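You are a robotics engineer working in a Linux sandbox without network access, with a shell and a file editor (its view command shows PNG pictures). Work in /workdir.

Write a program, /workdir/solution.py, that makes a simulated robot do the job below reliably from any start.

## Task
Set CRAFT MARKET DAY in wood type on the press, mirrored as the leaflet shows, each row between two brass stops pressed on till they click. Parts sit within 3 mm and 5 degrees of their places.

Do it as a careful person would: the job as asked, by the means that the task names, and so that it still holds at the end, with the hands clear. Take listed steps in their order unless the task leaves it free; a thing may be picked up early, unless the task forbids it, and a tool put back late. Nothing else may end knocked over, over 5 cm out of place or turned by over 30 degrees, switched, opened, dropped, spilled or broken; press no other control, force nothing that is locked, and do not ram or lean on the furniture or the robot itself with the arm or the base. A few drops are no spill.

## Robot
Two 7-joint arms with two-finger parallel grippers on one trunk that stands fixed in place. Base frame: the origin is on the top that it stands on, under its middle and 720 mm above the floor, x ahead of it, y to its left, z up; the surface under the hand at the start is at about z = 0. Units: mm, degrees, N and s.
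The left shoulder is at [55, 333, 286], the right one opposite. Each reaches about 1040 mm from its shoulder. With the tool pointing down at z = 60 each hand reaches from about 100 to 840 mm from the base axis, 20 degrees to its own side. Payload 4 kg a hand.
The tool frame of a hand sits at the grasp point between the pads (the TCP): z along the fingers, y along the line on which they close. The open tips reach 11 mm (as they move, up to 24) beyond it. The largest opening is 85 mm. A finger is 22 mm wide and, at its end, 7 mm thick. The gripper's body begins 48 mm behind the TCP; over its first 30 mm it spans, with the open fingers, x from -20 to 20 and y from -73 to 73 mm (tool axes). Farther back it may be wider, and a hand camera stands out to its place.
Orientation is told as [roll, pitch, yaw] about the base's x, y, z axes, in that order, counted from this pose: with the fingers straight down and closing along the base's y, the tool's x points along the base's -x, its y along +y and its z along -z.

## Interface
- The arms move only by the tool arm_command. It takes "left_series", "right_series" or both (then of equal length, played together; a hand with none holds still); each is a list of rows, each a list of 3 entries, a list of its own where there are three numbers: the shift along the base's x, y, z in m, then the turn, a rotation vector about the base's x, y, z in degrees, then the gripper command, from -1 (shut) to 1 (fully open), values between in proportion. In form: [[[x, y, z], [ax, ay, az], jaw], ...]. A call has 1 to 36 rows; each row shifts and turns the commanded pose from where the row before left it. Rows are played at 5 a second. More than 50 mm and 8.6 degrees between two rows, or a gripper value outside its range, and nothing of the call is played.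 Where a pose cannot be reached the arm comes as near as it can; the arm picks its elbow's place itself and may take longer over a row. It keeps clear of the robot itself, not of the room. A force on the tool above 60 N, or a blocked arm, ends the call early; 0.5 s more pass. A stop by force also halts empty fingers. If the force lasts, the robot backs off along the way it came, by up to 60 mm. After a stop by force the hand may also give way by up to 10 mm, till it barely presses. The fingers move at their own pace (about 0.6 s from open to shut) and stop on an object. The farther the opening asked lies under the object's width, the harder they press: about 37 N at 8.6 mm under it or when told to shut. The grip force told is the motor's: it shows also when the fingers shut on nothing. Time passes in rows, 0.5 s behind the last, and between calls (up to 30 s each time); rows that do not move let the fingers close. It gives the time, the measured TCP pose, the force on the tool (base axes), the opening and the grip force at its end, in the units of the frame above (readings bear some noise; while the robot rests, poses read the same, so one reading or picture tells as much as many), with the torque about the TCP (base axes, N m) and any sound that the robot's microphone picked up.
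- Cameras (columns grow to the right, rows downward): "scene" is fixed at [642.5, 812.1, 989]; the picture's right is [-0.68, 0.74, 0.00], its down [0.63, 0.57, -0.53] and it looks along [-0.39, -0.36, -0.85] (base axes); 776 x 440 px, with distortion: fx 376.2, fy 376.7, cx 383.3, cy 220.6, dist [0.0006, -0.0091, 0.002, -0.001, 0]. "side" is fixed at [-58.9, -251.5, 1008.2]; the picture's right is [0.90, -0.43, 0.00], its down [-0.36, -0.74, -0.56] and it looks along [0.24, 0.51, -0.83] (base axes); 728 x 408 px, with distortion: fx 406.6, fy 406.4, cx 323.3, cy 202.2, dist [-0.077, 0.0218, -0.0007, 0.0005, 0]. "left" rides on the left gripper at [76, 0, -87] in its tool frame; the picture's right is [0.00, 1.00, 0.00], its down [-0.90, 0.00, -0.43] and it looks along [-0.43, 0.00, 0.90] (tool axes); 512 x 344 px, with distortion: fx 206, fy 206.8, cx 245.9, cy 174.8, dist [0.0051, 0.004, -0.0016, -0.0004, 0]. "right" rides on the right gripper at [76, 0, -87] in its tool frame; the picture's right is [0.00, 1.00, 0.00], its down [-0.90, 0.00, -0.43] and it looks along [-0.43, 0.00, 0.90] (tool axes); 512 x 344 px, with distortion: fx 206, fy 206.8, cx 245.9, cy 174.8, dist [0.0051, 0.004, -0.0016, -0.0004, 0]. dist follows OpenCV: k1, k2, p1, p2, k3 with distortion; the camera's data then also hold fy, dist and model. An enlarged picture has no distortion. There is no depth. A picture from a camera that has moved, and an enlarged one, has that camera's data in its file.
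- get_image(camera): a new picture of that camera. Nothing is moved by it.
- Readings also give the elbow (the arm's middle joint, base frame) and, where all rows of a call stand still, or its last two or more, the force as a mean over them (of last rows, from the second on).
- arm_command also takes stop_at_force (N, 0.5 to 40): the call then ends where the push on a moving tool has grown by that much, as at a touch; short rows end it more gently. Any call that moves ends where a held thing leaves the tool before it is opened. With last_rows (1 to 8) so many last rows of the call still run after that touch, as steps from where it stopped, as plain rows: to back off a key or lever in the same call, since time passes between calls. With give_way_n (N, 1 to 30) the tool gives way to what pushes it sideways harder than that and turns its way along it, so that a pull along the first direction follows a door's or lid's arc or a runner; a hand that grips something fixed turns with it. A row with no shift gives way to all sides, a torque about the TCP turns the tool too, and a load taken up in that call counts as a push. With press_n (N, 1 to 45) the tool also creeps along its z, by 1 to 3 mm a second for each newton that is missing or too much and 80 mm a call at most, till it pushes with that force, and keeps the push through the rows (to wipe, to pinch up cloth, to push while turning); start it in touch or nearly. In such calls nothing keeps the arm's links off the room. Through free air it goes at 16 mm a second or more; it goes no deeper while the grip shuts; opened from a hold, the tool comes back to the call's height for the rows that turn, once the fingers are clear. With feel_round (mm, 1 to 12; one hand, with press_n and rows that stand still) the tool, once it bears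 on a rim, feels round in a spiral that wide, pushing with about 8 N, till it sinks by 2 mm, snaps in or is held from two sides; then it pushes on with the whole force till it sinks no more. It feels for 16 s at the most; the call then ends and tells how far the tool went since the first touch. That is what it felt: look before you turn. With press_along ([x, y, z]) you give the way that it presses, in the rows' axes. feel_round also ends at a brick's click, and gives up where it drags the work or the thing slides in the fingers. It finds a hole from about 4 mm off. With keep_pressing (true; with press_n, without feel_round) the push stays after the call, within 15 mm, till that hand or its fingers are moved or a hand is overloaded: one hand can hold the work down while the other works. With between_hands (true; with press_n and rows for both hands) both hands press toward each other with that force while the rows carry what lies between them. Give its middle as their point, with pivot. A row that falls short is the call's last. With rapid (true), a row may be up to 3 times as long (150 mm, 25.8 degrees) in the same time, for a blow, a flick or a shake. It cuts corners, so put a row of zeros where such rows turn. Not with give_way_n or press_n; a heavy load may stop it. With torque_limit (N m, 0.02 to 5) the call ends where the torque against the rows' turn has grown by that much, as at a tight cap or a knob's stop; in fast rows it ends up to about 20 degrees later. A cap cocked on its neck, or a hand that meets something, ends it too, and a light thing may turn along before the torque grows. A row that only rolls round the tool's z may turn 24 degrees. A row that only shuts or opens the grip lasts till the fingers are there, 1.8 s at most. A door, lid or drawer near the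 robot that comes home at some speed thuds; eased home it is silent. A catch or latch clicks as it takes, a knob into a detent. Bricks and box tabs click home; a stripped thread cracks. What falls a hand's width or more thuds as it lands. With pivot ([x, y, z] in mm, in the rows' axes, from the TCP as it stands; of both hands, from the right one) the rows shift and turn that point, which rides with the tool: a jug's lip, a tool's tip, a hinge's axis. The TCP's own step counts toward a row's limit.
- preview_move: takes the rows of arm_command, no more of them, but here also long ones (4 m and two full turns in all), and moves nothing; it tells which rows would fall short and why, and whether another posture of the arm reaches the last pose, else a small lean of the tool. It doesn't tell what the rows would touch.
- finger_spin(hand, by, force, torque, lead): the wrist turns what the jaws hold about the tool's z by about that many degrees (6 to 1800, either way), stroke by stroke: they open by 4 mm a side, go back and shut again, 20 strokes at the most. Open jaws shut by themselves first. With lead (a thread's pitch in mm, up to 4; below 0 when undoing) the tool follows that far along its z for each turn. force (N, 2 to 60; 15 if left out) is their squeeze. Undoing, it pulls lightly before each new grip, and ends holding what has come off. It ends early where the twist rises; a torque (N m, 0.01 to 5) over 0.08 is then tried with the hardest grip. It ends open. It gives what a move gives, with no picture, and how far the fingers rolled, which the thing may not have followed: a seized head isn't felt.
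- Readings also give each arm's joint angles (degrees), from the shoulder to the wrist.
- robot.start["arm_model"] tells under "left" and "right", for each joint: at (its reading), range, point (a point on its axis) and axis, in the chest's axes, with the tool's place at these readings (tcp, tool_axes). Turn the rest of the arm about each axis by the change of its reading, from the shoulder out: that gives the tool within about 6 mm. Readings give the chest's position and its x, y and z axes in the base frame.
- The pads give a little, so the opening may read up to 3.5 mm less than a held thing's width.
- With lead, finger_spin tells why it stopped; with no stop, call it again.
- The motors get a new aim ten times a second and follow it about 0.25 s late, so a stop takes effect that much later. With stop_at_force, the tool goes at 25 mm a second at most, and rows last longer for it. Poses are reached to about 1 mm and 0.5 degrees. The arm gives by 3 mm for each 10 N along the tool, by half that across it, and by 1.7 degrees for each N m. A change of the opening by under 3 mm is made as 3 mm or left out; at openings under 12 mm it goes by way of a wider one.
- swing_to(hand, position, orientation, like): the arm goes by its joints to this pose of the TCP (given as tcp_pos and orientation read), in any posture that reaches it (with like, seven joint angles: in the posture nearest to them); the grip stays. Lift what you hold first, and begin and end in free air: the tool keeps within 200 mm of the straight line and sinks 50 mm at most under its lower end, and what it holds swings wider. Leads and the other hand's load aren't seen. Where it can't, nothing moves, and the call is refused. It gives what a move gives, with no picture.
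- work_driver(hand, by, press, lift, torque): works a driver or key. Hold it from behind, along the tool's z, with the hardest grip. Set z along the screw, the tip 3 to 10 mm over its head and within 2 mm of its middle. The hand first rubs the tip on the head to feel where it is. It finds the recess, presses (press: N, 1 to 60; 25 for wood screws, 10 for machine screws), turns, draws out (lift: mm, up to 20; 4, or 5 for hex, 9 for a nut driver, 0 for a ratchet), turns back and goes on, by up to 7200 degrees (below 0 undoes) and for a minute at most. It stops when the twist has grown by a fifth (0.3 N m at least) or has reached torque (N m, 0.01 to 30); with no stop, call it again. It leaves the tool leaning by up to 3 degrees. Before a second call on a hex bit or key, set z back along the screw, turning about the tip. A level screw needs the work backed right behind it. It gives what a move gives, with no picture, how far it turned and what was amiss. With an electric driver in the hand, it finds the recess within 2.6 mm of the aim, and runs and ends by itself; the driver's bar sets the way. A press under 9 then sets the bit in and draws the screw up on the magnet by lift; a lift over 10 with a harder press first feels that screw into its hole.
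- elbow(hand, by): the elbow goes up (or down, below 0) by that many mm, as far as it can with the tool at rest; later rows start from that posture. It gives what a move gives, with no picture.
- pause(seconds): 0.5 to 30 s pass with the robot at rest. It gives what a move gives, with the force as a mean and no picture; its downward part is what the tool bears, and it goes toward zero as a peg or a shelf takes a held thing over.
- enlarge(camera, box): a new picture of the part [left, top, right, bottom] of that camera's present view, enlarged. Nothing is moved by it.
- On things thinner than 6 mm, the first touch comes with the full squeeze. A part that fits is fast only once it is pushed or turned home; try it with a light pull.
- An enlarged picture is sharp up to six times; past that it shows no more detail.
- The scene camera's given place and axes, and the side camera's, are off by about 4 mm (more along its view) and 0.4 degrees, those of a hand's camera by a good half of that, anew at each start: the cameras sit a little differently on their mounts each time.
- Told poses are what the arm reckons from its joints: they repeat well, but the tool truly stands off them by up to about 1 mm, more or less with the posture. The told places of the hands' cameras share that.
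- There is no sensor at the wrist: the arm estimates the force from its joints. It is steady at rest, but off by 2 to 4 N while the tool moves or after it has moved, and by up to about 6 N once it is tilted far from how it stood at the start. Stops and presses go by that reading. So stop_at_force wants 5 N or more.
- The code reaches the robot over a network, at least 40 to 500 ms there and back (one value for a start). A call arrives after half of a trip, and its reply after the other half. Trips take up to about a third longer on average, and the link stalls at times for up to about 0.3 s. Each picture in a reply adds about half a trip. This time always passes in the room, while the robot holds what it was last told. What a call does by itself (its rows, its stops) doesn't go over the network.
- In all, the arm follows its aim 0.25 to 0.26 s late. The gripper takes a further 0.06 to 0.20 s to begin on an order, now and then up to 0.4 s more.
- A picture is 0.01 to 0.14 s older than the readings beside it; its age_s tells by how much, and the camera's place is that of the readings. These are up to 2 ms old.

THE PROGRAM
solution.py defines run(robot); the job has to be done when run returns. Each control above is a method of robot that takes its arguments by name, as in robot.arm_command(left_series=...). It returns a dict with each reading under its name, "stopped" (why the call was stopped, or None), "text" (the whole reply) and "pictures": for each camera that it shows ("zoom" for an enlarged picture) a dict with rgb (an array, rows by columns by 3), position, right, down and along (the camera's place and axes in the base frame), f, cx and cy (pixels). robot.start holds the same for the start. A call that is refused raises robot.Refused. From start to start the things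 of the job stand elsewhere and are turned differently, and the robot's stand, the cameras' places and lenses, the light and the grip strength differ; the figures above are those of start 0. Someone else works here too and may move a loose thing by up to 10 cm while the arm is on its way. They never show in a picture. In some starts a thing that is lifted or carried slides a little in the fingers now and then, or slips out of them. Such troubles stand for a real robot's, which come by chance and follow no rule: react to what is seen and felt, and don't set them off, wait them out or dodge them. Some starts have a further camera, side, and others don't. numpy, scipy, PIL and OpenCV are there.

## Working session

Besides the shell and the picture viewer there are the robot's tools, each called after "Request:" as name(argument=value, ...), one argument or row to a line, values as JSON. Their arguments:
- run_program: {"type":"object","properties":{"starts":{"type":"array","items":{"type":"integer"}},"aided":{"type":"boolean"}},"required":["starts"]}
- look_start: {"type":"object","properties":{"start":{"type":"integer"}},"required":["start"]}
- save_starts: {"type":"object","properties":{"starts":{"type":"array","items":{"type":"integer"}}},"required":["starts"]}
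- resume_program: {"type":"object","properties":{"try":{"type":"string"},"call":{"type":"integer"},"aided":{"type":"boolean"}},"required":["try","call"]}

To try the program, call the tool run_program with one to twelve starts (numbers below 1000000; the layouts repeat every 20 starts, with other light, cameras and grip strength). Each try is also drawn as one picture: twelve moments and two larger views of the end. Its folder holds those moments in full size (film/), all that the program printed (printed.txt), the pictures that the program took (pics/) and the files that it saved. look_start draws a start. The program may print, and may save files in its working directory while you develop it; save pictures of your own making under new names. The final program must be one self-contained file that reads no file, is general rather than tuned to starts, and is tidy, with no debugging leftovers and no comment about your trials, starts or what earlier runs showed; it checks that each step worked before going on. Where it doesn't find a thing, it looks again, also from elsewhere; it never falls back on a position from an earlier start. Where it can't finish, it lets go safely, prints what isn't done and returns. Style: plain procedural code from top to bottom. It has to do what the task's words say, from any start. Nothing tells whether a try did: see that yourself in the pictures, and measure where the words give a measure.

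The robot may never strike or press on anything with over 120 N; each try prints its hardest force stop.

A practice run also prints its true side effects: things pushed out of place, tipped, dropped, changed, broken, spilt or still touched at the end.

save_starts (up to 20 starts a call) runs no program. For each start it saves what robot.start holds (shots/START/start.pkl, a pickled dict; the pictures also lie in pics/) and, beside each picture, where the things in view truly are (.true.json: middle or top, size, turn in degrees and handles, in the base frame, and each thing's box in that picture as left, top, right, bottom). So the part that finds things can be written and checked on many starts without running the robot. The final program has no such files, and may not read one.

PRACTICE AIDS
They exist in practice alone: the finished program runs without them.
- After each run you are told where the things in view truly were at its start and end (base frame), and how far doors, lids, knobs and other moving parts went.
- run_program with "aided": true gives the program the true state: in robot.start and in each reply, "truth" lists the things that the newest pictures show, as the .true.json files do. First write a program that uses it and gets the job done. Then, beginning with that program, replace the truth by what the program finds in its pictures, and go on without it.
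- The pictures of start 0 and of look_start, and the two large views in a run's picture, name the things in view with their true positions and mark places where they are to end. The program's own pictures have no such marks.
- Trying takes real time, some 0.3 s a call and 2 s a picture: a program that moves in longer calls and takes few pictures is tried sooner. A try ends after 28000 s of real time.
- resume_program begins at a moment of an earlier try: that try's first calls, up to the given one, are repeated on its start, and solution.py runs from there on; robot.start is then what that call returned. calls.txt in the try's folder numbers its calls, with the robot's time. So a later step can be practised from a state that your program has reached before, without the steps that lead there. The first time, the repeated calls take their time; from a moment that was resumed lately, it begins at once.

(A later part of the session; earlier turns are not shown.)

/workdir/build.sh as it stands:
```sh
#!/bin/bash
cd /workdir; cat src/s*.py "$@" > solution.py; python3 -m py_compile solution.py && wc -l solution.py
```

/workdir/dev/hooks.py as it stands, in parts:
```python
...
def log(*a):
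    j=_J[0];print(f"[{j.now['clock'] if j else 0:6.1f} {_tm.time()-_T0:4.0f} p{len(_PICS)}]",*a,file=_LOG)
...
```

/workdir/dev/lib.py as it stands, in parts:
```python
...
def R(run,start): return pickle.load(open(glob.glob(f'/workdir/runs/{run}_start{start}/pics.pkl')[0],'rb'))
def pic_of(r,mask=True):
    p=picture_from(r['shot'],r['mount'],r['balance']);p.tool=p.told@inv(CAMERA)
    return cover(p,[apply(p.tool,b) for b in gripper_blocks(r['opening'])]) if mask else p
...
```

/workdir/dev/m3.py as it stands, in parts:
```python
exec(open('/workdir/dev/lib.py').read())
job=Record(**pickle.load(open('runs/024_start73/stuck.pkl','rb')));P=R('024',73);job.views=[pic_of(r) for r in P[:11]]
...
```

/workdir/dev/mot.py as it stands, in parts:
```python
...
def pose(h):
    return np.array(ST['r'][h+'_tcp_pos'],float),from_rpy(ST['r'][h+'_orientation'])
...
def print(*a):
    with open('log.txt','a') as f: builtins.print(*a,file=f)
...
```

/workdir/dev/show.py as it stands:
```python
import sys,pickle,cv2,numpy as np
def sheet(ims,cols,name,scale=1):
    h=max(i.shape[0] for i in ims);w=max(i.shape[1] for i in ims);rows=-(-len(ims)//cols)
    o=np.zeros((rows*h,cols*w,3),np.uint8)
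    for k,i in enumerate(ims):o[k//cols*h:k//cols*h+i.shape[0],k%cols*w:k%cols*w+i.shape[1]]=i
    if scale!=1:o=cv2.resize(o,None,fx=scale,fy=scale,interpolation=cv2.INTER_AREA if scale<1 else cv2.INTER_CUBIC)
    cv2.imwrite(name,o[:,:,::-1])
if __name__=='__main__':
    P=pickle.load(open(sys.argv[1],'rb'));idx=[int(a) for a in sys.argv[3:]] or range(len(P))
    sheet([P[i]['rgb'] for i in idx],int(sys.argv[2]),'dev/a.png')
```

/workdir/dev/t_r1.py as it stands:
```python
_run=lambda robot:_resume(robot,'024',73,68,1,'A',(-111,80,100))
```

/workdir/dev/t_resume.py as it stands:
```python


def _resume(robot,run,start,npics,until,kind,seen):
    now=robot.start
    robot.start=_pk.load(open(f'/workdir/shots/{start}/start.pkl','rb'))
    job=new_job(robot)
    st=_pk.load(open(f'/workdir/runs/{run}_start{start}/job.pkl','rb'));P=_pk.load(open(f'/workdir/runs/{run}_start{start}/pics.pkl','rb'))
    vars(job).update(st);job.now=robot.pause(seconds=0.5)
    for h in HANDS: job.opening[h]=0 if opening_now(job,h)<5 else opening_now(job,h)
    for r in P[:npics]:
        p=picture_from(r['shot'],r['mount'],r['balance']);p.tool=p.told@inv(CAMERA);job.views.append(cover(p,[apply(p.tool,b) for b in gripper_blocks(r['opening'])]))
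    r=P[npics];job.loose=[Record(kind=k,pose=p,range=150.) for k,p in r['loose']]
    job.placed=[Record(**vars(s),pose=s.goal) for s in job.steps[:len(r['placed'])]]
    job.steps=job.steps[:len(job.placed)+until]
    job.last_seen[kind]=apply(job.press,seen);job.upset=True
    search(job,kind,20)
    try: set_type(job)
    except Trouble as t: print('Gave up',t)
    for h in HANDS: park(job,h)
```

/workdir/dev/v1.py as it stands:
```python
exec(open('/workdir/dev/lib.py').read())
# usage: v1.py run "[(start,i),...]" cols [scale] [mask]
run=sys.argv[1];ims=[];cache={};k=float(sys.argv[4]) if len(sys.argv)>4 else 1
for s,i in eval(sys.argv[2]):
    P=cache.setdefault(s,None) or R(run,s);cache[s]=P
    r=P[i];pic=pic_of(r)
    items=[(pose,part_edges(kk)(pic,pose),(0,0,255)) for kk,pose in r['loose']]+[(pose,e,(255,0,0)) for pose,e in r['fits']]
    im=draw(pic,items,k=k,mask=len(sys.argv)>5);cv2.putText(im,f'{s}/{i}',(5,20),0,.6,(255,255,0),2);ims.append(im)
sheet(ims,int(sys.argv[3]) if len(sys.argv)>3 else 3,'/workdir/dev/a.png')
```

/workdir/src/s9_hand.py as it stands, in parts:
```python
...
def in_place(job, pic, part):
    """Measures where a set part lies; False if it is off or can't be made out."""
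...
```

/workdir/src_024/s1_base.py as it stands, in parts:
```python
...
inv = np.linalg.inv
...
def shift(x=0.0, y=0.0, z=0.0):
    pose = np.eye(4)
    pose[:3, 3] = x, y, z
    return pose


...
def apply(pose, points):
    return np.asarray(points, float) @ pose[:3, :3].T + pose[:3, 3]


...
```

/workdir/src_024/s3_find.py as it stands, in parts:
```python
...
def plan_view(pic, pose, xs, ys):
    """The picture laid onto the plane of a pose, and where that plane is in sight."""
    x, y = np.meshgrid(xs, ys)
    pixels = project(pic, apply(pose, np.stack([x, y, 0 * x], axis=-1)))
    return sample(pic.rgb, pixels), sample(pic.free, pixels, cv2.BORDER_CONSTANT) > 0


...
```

```bash
cd /workdir && d=$(ls -d runs/* | tail -1); grep -v -E "    fit|  travel|elbow" $d/log.txt | sed 's/\[\[.*//' | cut -c1-170 | head -50
```

```text
[ 866.1    4 p1]  scan [-111.   80.   20.] True ['A'] 14 
[ 866.1    4 p1] ! examine [-111.  137.]
[ 877.8   11 p2]  scan [-111.  137.   22.] True ['A'] 14 
[ 879.9   13 p3]  scan [-105.  143.   22.] True ['A'] 14 
[ 884.5   17 p4]  scan [-105.  143.   22.] True ['A'] 14 
[ 884.5   22 p4] !match_any ['A'] [-105.  143.   22.] [1, 2, 3] ('A', array([426.9, 410.8,  31.1]), 179, 0.95)
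[ 884.5   22 p4] STEP the A of CRAFT
[ 884.5   22 p4] !stray A [-110.  136.   42.  -20.  179.    2.] lean 179 low 18.3
[ 884.5   22 p4] !plan None A
[ 884.5   22 p4] ! clearing None
[ 902.8   35 p4]     play left {'stop_at_force': 5} [-404.98  404.62   66.7 ] [-0.2, 0.4, 2.4] 0.0 ['stopped in row 7 (left hand): the force on the tool changed ']
[ 906.6   39 p4]     play left {'press_n': 7} [-405.38  370.12   57.  ] [0.8, 0.4, 0.6] 0.0 []
[ 907.5   40 p4] ! doubt A
[ 909.6   43 p5]  scan [-110.  136.   20.] True ['A'] 14 
[ 909.6   43 p5] ! examine [-109.  133.]
[ 921.0   51 p6]  scan [-109.  133.   22.] True ['A'] 14 
[ 923.7   54 p7]  scan [-109.  133.   22.] True ['A'] 14 
[ 928.4   59 p8]  scan [-109.  133.   22.] True ['A'] 14 
[ 928.4   64 p8] !match_any ['A'] [-109.  133.   22.] [5, 6, 7] ('A', array([418.7, 412.5,  31.2]), 179, 0.95)
[ 928.4   64 p8] ! drag_out A True
[ 928.4   65 p8] !stray A [-112.  128.   42. -178.  -19.   -0.] lean 179 low 18.6
[ 928.4   65 p8] !plan relay A right 17.04 39 [  0.  14.  -9. -90.  35. 180.] [-109.  114.   51.  102.  -36.   -0.] [250.  58.  42.  60.  55.   0.]
[ 950.8   81 p9]   again A [ 0.81 -1.19  0.01 -0.29 -0.01  0.2 ]
[ 955.0   84 p9]     play right {'stop_at_force': 8} [ 1.13  0.7  -1.84] [2.8, 2.7, 2.3] 46.7 []
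[ 958.0   87 p9]   picked True 39.2 [-0.75 -0.1  -1.01 -0.39 -0.22  0.06]
[ 970.0  103 p9]     play right {'stop_at_force': 6} [359.18 -56.69 -13.44] [-0.8, -0.6, -1.0] 39.2 ['stopped in row 13 (right hand): the force on the tool change']
[ 972.4  105 p9] STEP the A of CRAFT
[ 972.4  106 p9] !stray A [246.  50.  25.  88. -24. -24.] lean 90 low 0.0
[ 972.4  106 p9] !plan relay A right 4.34 39 [  0.  13.  24. -90. -45.   0.] [ 233.   29.   39. -120.   45.    0.] [ 327.   51.   27. -120.  -45.   -0.]
[ 987.0  118 p10]   again A [ 1.21 -0.23 -3.26 -0.03 -0.42 -0.  ]
[ 991.3  121 p10]     play right {'stop_at_force': 8} [ 2.69  1.53 -0.4 ] [1.8, -0.4, -0.3] 45.9 []
[ 994.5  124 p10]   picked True 38.9 [ 0.45  0.11  0.52  0.16  0.09 -0.26]
[1004.3  136 p10]     play right {'stop_at_force': 6} [ 94.15  23.08 -14.5 ] [0.8, -1.1, -1.6] 38.9 ['stopped in row 13 (right hand): the force on the tool change']
[1014.6  145 p11]  scan [64. 72. 31.] True [] 15 
[1014.6  145 p11]   in_place C True [ 0.24  0.    0.    0.    0.   -0.  ]
[1014.6  145 p11]   in_place R True [-0.06  0.    0.    0.    0.   -0.  ]
[1014.6  145 p11] STEP the A of CRAFT
[1014.6  145 p11]  plan A left 0.21 50.8 [ 2.  0. 26.  0. 10.  0.] [322.  39.  26. -30.  10.   0.] [-3. 72. 46. -0. 10.  0.]
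[1020.1  150 p12]   again A [-1.43  2.49 -0.35 -0.01 -0.09  0.11]
[1025.3  152 p12]     play left {'stop_at_force': 8} [ 0.3   2.3  -0.64] [-1.6, 0.8, 1.6] 58.3 []
[1029.2  156 p12]   picked True 50.8 [ 0.19  0.03 -0.2   0.09 -0.05 -0.13]
[1033.1  162 p14]     held [-0.04  0.01 -0.68 -0.23 -0.13 -0.11] 0.92
[1033.1  162 p14]   sight [-0.72 -0.24  0.    0.4  -0.35  0.16] in hand [ 0.17  0.14  0.49  0.29 -0.18  0.01]
[1037.4  165 p14]     play left {'stop_at_force': 8} [-3.05  0.03  7.1 ] [0.6, 0.7, 0.3] 50.8 []
[1041.8  169 p14]     play left {'stop_at_force': 5} [-2.65  0.23 -0.7 ] [0.1, 1.1, 1.8] 50.8 ['stopped in row 8 (left hand): the force on the tool changed ']
[1043.4  171 p14]     play left {'stop_at_force': 8} [ 0.35 -0.08 -0.7 ] [1.5, 1.8, 1.7] 50.8 []
[1045.9  173 p15]   in_place A True [ 0.31  0.    0.    0.    0.   -0.  ]
[1052.6  178 p16]  scan [64. 72. 31.] True [] 14 
[1052.6  178 p16]   in_place C True [ 0.29  0.    0.    0.    0.   -0.  ]
[1052.6  178 p16]   in_place R True [ 0.18  0.    0.    0.    0.   -0.  ]
```

```bash
cd /workdir && echo "_run=lambda robot:_resume(robot,'024',78,20,1,'stop',(146,84,100))" > dev/t_r1.py; ./build.sh dev/hooks.py dev/t_resume.py dev/t_r1.py; cat > dev/last.sh <<'EOF'
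#!/bin/bash
cd /workdir; d=$(ls -d runs/* | tail -1); grep -v -E "    fit|  travel|elbow|    held|    play|in_place.*True|  again|  picked|  sight" $d/log.txt | sed 's/\[\[.*//;s/array//g;s/  */ /g' | cut -c1-150 | head -${1:-50}
EOF
chmod +x dev/last.sh
```

```text
2269 solution.py
```

Request:
resume_program(
  try="024_start78",
  call=128,
)

```text
start 78: the program ran to its end; ended at 705 s after 335 calls; force stops 0; side effects: none; picture: runs/033_start78/film.png
truly, at the start (base frame, mm): wooden letter c middle [817.0, 111.0, 12.0], turned 161.0 degrees; wooden letter r middle [-55.0, -101.0, 12.0], turned -163.0 degrees; wooden letter a middle [582.0, 19.0, 12.0], turned 176.0 degrees; wooden letter f middle [-123.0, 12.0, 12.0], turned 163.0 degrees; wooden letter t middle [745.0, 83.0, 12.0], turned -105.0 degrees; wooden letter m middle [-20.0, 187.0, 12.0], turned 165.0 degrees; wooden letter a middle [821.0, -61.0, 12.0], turned 161.0 degrees; wooden letter r middle [-33.0, 112.0, 12.0], turned 164.0 degrees; wooden letter k middle [753.0, 1.0, 12.0], turned 165.0 degrees; wooden letter e middle [40.0, -87.0, 12.0], turned 93.0 degrees; wooden letter t middle [593.0, 113.0, 12.0], turned -163.0 degrees; wooden letter d middle [126.0, -29.0, 12.0], turned 171.0 degrees; wooden letter a middle [62.0, 167.0, 12.0], turned -172.0 degrees; wooden letter y middle [633.0, 215.0, 12.0], turned 166.0 degrees; brass stop middle [138.0, 184.0, 7.0], turned 143.0 degrees; brass stop middle [140.0, -92.0, 7.0], turned -153.0 degrees
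truly, at the end (base frame, mm): wooden letter c middle [817.0, 111.0, 12.0], turned 161.0 degrees; wooden letter r middle [-55.0, -101.0, 12.0], turned -163.0 degrees; wooden letter a middle [582.0, 19.0, 12.0], turned 176.0 degrees; wooden letter f middle [-123.0, 12.0, 12.0], turned 163.0 degrees; wooden letter t middle [745.0, 83.0, 12.0], turned -105.0 degrees; wooden letter m middle [-20.0, 187.0, 12.0], turned 165.0 degrees; wooden letter a middle [821.0, -61.0, 12.0], turned 161.0 degrees; wooden letter r middle [-33.0, 112.0, 12.0], turned 164.0 degrees; wooden letter k middle [753.0, 1.0, 12.0], turned 165.0 degrees; wooden letter e middle [40.0, -87.0, 12.0], turned 93.0 degrees; wooden letter t middle [593.0, 113.0, 12.0], turned -163.0 degrees; wooden letter d middle [126.0, -29.0, 12.0], turned 171.0 degrees; wooden letter a middle [62.0, 167.0, 12.0], turned -172.0 degrees; wooden letter y middle [633.0, 215.0, 12.0], turned 166.0 degrees; brass stop middle [138.0, 184.0, 7.0], turned 143.0 degrees; brass stop middle [269.0, -184.0, 30.0], turned -71.0 degrees
Traceback (most recent call last):
  File "solution.py", line 2246, in run
    try: _run(robot)
         ~~~~^^^^^^^
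  File "solution.py", line 2269, in <lambda>
    _run=lambda robot:_resume(robot,'024',78,20,1,'stop',(146,84,100))
                      ~~~~~~~^^^^^^^^^^^^^^^^^^^^^^^^^^^^^^^^^^^^^^^^^
  File "solution.py", line 2266, in _resume
    try: set_type(job)
         ~~~~~~~~^^^^^
  File "solution.py", line 2129, in set_type
    work_on(job, step)
    ~~~~~~~^^^^^^^^^^^
  File "solution.py", line 2159, in g
    r=f(*a,**k);after(r,*a,**k);return r
  File "solution.py", line 2090, in work_on
    set_part(job, step, plan)
    ~~~~~~~~^^^^^^^^^^^^^^^^^
  File "solution.py", line 2056, in set_part
    job.upset |= step is job.steps[-4] or not open_steps(job)
                         ~~~~~~~~~^^^^
IndexError: list index out of range
```

```bash
cd /workdir && dev/last.sh 60
```

```text
[ 214.3 138 p1] scan [146. 84. 20.] True ['stop', 'F'] 18 
[ 232.5 150 p2] scan [146. 84. 20.] True ['stop', 'F'] 18 
[ 253.6 164 p3] scan [ 75. 158. 25.] True ['stop', 'F'] 18 
[ 272.3 176 p3] ! play right [ 8. 236. 184. 102. 14. 0.] [-1.2, 0.6, 0.5] 85.1 ['the right upper arm leant on something, up to 22 N', 'stopped in row 
[ 293.4 190 p3] ! play right [-22. 276. 214. 109. 22. 1.] [-0.2, 0.4, 0.2] 85.1 ['the right upper arm leant on something, up to 56 N', 'hardest press 
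[ 295.4 192 p3] ! play right [ 29. 238. 196. 135. 20. -0.] [-0.6, -0.6, 0.8] 85.1 ['the right upper arm leant on something, up to 14 N', 'hardest pres
[ 297.1 193 p4] scan [ 75. 192. 25.] True ['stop', 'F'] 18 
[ 297.1 193 p4] ! examine [ 83. 195.]
[ 299.9 195 p4] ! play right [ 68. 251. 103. 105. 20. 0.] [-1.1, 0.3, 0.6] 85.1 ['hardest press of base, trunk or arm so far: 54 N']
[ 301.1 196 p5] scan [ 83. 195. 22.] True ['stop', 'F'] 18 
[ 304.4 198 p5] ! play right [ 51. 254. 99. 117. 27. 1.] [-1.6, 0.4, 0.3] 85.1 ['the right upper arm leant on something, up to 59 N', 'hardest press o
[ 306.5 200 p5] ! play right [ -9. 267. 170. 97. 6. 0.] [-0.7, -0.4, -0.3] 85.1 ['hardest press of base, trunk or arm so far: 55 N']
[ 308.1 201 p5] ! play right [-48. 289. 212. 67. 5. 0.] [-0.3, -0.1, -0.1] 85.1 ['hardest press of base, trunk or arm so far: 55 N']
[ 309.6 202 p5] ! play right [-89. 312. 255. 37. 3. -0.] [0.1, -0.4, 0.1] 85.1 ['hardest press of base, trunk or arm so far: 55 N']
[ 311.3 203 p5] ! play right [-128. 334. 299. 7. 1. 0.] [-0.8, 0.4, -0.4] 85.1 ['hardest press of base, trunk or arm so far: 55 N']
[ 312.3 204 p5] ! play right [-138. 341. 309. -0. 0. -0.] [-0.6, -0.1, -0.4] 85.1 ['hardest press of base, trunk or arm so far: 55 N']
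[ 314.3 205 p5] ! play right [-92. 320. 255. 30. 8. 0.] [-0.8, 0.0, -0.1] 85.1 ['hardest press of base, trunk or arm so far: 55 N']
[ 315.9 206 p5] ! play right [-46. 298. 201. 60. 15. 0.] [0.6, -1.1, 0.9] 85.1 ['hardest press of base, trunk or arm so far: 55 N']
[ 317.6 207 p5] ! play right [ 1. 277. 146. 90. 23. 0.] [1.1, -0.5, 0.1] 85.1 ['hardest press of base, trunk or arm so far: 55 N']
[ 321.3 209 p5] ! play right [ 38. 259. 104. 116. 28. 1.] [0.1, -0.7, 1.3] 85.1 ['the right upper arm leant on something, up to 47 N', 'hardest press 
[ 323.5 211 p5] ! play right [-16. 281. 157. 91. 12. 1.] [-1.3, 0.1, -1.2] 85.1 ['hardest press of base, trunk or arm so far: 55 N']
[ 325.2 213 p5] ! play right [-70. 304. 208. 67. -5. 0.] [-1.6, 1.0, -1.5] 85.1 ['hardest press of base, trunk or arm so far: 55 N']
[ 327.6 214 p5] ! play right [-15. 149. 202. 65. -9. 0.] [-1.1, -0.1, 0.0] 85.1 ['hardest press of base, trunk or arm so far: 55 N']
[ 329.2 215 p5] ! play right [ 18. 74. 185. 49. -6. 0.] [-0.8, 0.7, 0.6] 85.1 ['hardest press of base, trunk or arm so far: 55 N']
[ 330.8 216 p5] ! play right [ 32. 81. 160. 19. 6. -0.] [-0.2, -1.0, 1.3] 85.1 ['hardest press of base, trunk or arm so far: 55 N']
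[ 332.7 217 p5] ! play right [ 45. 87. 134. -10. 18. 0.] [0.7, -0.7, 0.7] 85.1 ['hardest press of base, trunk or arm so far: 55 N']
[ 335.9 220 p5] ! play right [ 57. 94. 109. -39. 30. -0.] [0.1, -1.1, -0.7] 85.1 ['hardest press of base, trunk or arm so far: 55 N']
[ 339.4 222 p5] ! play right [ 71. 101. 83. -68. 41. -0.] [0.6, -0.5, -0.1] 85.1 ['hardest press of base, trunk or arm so far: 55 N']
[ 342.1 224 p5] ! play right [ 82. 105. 64. -90. 50. 0.] [0.8, -0.1, 0.1] 85.1 ['hardest press of base, trunk or arm so far: 55 N']
[ 343.4 225 p6] scan [ 83. 195. 22.] True ['stop', 'F'] 18 
[ 345.4 226 p6] ! play right [ 82. 105. 63. -90. 50. 0.] [0.6, 0.1, -1.3] 85.1 ['hardest press of base, trunk or arm so far: 55 N']
[ 345.4 227 p7] scan [ 83. 195. 22.] True ['stop', 'F'] 18 
[ 345.4 232 p7] !match_any ['stop', 'F'] [ 83. 195. 22.] [4, 5, 6] ('F', ([ 267.4, -172.3, 53.2]), 90, 0.71)
[ 353.3 236 p7] ! play right [ 31. 124. 141. -91. 22. -0.] [0.2, 0.9, 0.0] 85.1 ['hardest press of base, trunk or arm so far: 55 N']
[ 354.9 237 p7] ! play right [-19. 168. 202. -76. 7. -0.] [-1.8, 1.1, 0.3] 85.1 ['hardest press of base, trunk or arm so far: 55 N']
[ 356.6 238 p7] ! play right [-67. 237. 246. -46. 4. -0.] [-0.4, 0.4, -1.0] 85.1 ['hardest press of base, trunk or arm so far: 55 N']
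[ 358.2 239 p7] ! play right [-115. 306. 289. -15. 1. -0.] [-0.3, 1.5, 0.1] 85.1 ['hardest press of base, trunk or arm so far: 55 N']
[ 359.4 240 p7] ! play right [-138. 340. 311. -0. -0. -0.] [-1.8, 0.4, -0.6] 85.1 ['hardest press of base, trunk or arm so far: 55 N']
[ 365.3 244 p7] ! play left [ -53. -197. 242. -110. 6. 0.] [-1.0, 1.4, -1.3] 28.1 ['hardest press of base, trunk or arm so far: 55 N']
[ 368.3 246 p7] ! play left [-34. 10. 200. 164. 10. 0.] [0.4, 1.1, -1.0] 28.1 ['hardest press of base, trunk or arm so far: 55 N']
[ 368.3 247 p8] scan [ 0. 0. 20.] True ['stop'] 19 
[ 373.8 250 p8] ! play left [ -65. -330. 268. -56. 4. -0.] [0.1, 0.6, -1.9] 28.1 ['hardest press of base, trunk or arm so far: 55 N']
[ 376.9 252 p8] ! play left [ -85. -536. 310. 30. 0. 0.] [0.9, -0.3, -0.9] 28.1 ['hardest press of base, trunk or arm so far: 55 N']
[ 381.0 256 p8] ! play right [-40. 256. 224. -2. -0. -0.] [-0.1, -0.1, -0.1] 85.1 ['hardest press of base, trunk or arm so far: 55 N']
[ 383.9 258 p8] ! play right [ 68. 188. 140. -9. 0. 0.] [-0.5, 0.2, -0.4] 85.1 ['hardest press of base, trunk or arm so far: 55 N']
[ 386.6 259 p8] ! play right [213. 131. 121. -18. 0. 0.] [0.8, -0.2, -0.5] 85.1 ['hardest press of base, trunk or arm so far: 55 N']
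[ 388.3 260 p8] ! play right [366. 133. 120. -6. 0. 0.] [-0.2, -0.1, 0.6] 85.1 ['hardest press of base, trunk or arm so far: 55 N']
[ 391.0 262 p8] ! play right [417. 117. 164. -1. 22. -0.] [0.0, -1.3, -1.3] 85.1 ['hardest press of base, trunk or arm so far: 55 N']
[ 393.2 263 p8] ! play right [423. 110. 178. -0. 30. -0.] [0.4, -1.8, -1.6] 85.1 ['hardest press of base, trunk or arm so far: 55 N']
[ 394.5 264 p9] scan [330. 110. 20.] True ['stop'] 19 
[ 399.6 269 p9] ! play right [405. 138. 120. -1. 0. 0.] [-0.9, -0.1, -0.1] 85.1 ['hardest press of base, trunk or arm so far: 55 N']
[ 401.4 270 p9] ! play right [257. 100. 127. -26. 17. 0.] [-1.2, -0.3, 0.4] 85.1 ['hardest press of base, trunk or arm so far: 55 N']
[ 403.8 270 p9] ! play right [110. 60. 135. -51. 33. 0.] [0.6, -0.1, -0.8] 85.1 ['hardest press of base, trunk or arm so far: 55 N']
[ 405.4 271 p9] ! play right [-38. 22. 142. -75. 50. 1.] [0.5, 1.7, -0.8] 85.1 ['hardest press of base, trunk or arm so far: 55 N']
[ 405.4 272 p10] scan [-75. 158. 25.] True ['stop'] 19 
[ 405.4 272 p10] ! examine [476. 21.]
[ 410.2 275 p10] ! play right [126. 73. 140. -68. 33. 0.] [-1.3, -0.2, -0.7] 85.1 ['hardest press of base, trunk or arm so far: 55 N']
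[ 411.8 276 p10] ! play right [291. 126. 138. -61. 16. -0.] [0.2, 0.1, 0.1] 85.1 ['hardest press of base, trunk or arm so far: 55 N']
[ 413.6 276 p10] ! play right [456. 131. 128. -43. 3. -0.] [0.9, -0.7, 0.4] 85.1 ['hardest press of base, trunk or arm so far: 55 N']
[ 415.9 277 p10] ! play right [573. 86. 112. -18. 1. -0.] [-0.5, -0.3, -0.4] 85.1 ['hardest press of base, trunk or arm so far: 55 N']
```

```bash
cd /workdir && awk -F'[][]' '{split($2,a," "); if (a[1]>253 && a[1]<326) print}' runs/033_start78/log.txt | grep -E "elbow|travel|leant|preview" | sed 's/\[\[.*//;s/  */ /g' | cut -c1-230 | head -30; python3 dev/v1.py 033 "[(78,3),(78,4),(78,5)]" 3
```

```text
[ 253.6 163 p2] travel right [ 74. 17. 141. -90. 50. 0.] True [ 76. 56. 15. 71. 9. 100. -154.] 
[ 259.6 169 p3] elbow {'hand': 'right', 'by': 31.758995455082072} [136.1, -275.9, 695.9] [137.1, -276.1, 696.0] None
[ 262.4 170 p3] elbow {'hand': 'right', 'by': 33.459520799268944} [156.0, -310.9, 695.1] [157.0, -310.9, 694.9] None
[ 265.1 172 p3] elbow {'hand': 'right', 'by': 33.905832079283186} [147.8, -336.0, 697.0] [147.8, -336.0, 697.0] None
[ 268.6 174 p3] elbow {'hand': 'right', 'by': 35.62954849232983} [140.1, -369.0, 697.0] [138.1, -365.1, 697.9] None
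[ 272.3 176 p3] ! play right [ 8. 236. 184. 102. 14. 0.] [-1.2, 0.6, 0.5] 85.1 ['the right upper arm leant on something, up to 22 N', 'stopped in row 4 (right hand): the arm was blocked (upper arm on something outside); the comman
[ 272.3 176 p3] ! travel right [ 10. 258. 183. 135. 30. 0.] False [-40. 18. -56. 123. 0. 47. 88.] 
[ 274.3 178 p3] elbow {'hand': 'right', 'by': 35.70148433123893} [139.9, -380.9, 696.0] [136.8, -376.0, 696.9] None
[ 277.1 180 p3] elbow {'hand': 'right', 'by': 34.46123734323112} [147.0, -372.9, 694.9] [145.9, -373.0, 695.0] None
[ 279.8 182 p3] elbow {'hand': 'right', 'by': 34.12766407452432} [171.0, -373.0, 689.0] [171.0, -373.1, 690.0] None
[ 282.1 183 p3] elbow {'hand': 'right', 'by': 33.476346843365945} [184.9, -372.8, 685.0] [184.9, -372.8, 685.0] None
[ 283.2 183 p3] travel right [-139. 340. 310. -0. 0. 0.] True [-16. 19. -23. 85. 7. 78. -7.] 
[ 285.1 185 p3] elbow {'hand': 'right', 'by': 32.96400994257124} [133.2, -369.0, 697.9] [133.1, -370.2, 697.9] None
[ 287.9 187 p3] elbow {'hand': 'right', 'by': 31.667609499099285} [108.9, -372.0, 702.1] [110.3, -372.0, 700.8] None
[ 290.6 189 p3] elbow {'hand': 'right', 'by': 36.158896058431765} [133.1, -409.0, 693.0] [133.1, -403.0, 694.1] None
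[ 293.4 190 p3] ! play right [-22. 276. 214. 109. 22. 1.] [-0.2, 0.4, 0.2] 85.1 ['the right upper arm leant on something, up to 56 N', 'hardest press of base, trunk or arm so far: 54 N', 'stopped in row 4 (right hand): the arm was
[ 293.4 190 p3] ! travel right [ 10. 258. 183. 135. 30. 0.] False [-42. 19. -43. 113. -10. 59. 114.] 
[ 295.4 192 p3] ! play right [ 29. 238. 196. 135. 20. -0.] [-0.6, -0.6, 0.8] 85.1 ['the right upper arm leant on something, up to 14 N', 'hardest press of base, trunk or arm so far: 54 N']
[ 295.4 192 p3] elbow {'hand': 'right', 'by': 43.885697422804014} [178.1, -416.9, 680.2] [169.0, -377.0, 690.0] None
[ 297.1 192 p3] travel right [ 30. 238. 196. 135. 20. 0.] True [-20. 17. -30. 116. -9. 61. 130.] 
[ 299.9 196 p4] elbow {'hand': 'right', 'by': 36.08019327606087} [190.0, -398.0, 679.9] [189.1, -389.9, 681.9] None
[ 301.1 196 p4] travel right [ 68. 250. 104. 105. 20. 0.] True [-22. 20. -24. 139. -24. 29. 126.] 
[ 304.4 198 p5] ! play right [ 51. 254. 99. 117. 27. 1.] [-1.6, 0.4, 0.3] 85.1 ['the right upper arm leant on something, up to 59 N', 'hardest press of base, trunk or arm so far: 55 N', 'stopped in row 3 (right hand): the arm was 
[ 304.4 198 p5] ! travel right [ 48. 256. 93. 120. 30. -0.] False [-25. 28. -22. 131. -21. 38. 139.] 
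[ 312.3 204 p5] travel right [-139. 340. 310. -0. 0. 0.] True [10. 17. 14. 86. -4. 77. 5.] 
[ 317.6 208 p5] elbow {'hand': 'right', 'by': 31.62323346695348} [167.0, -388.0, 689.0] [166.9, -387.1, 689.0] None
[ 321.3 209 p5] ! play right [ 38. 259. 104. 116. 28. 1.] [0.1, -0.7, 1.3] 85.1 ['the right upper arm leant on something, up to 47 N', 'hardest press of base, trunk or arm so far: 55 N', 'stopped in row 4 (right hand): the arm was
[ 321.3 209 p5] ! travel right [ 48. 256. 93. 120. 30. -0.] False [-24. 28. -19. 129. -23. 42. 142.] 
```

View /workdir/dev/a.png

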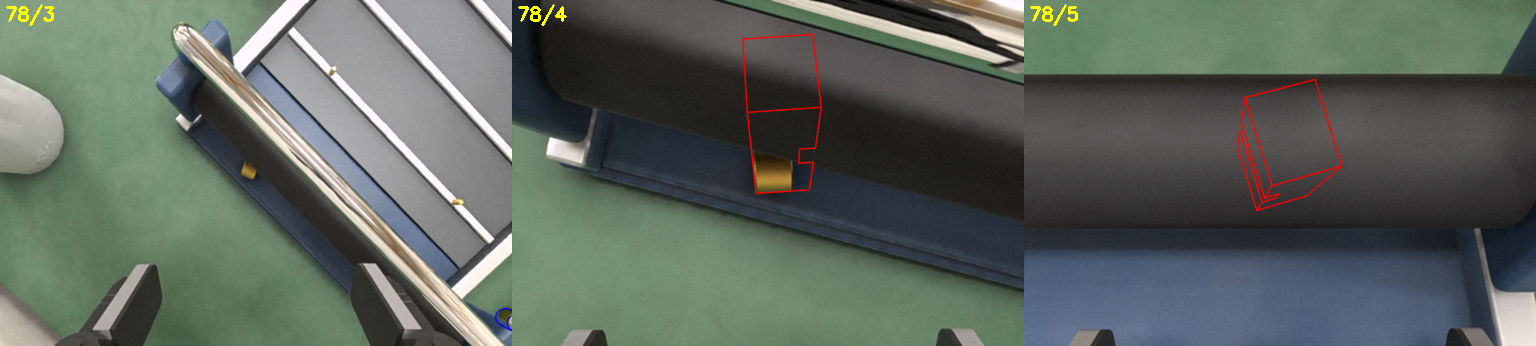

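```bash
cd /workdir && cat > dev/m4.py <<'EOF'
exec(open('/workdir/dev/lib.py').read())
P=R('033',78);ims=[]
for i in (3,4):
    r=P[i];pic=pic_of(r);print(apply(inv(r['press']),pic.pose[:3,3]))
    xs,ys=np.arange(20,190,.25),np.arange(170,235,.25)
    rgb,_=plan_view(pic,r['press']@shift(z=20),xs,ys);im=np.clip(rgb*2,0,255).astype(np.uint8)
    for y in range(180,231,10): cv2.line(im,(0,int((y-170)*4)),(25,int((y-170)*4)),(255,0,0));cv2.putText(im,str(y),(28,int((y-170)*4)+4),0,.4,(255,255,0))
    ims.append(im)
sheet(ims,2,'/workdir/dev/a.png')
EOF
python3 dev/m4.py
```

```text
[ 58.73 208.88 301.6 ]
[ 79.52 210.14 208.69]
```

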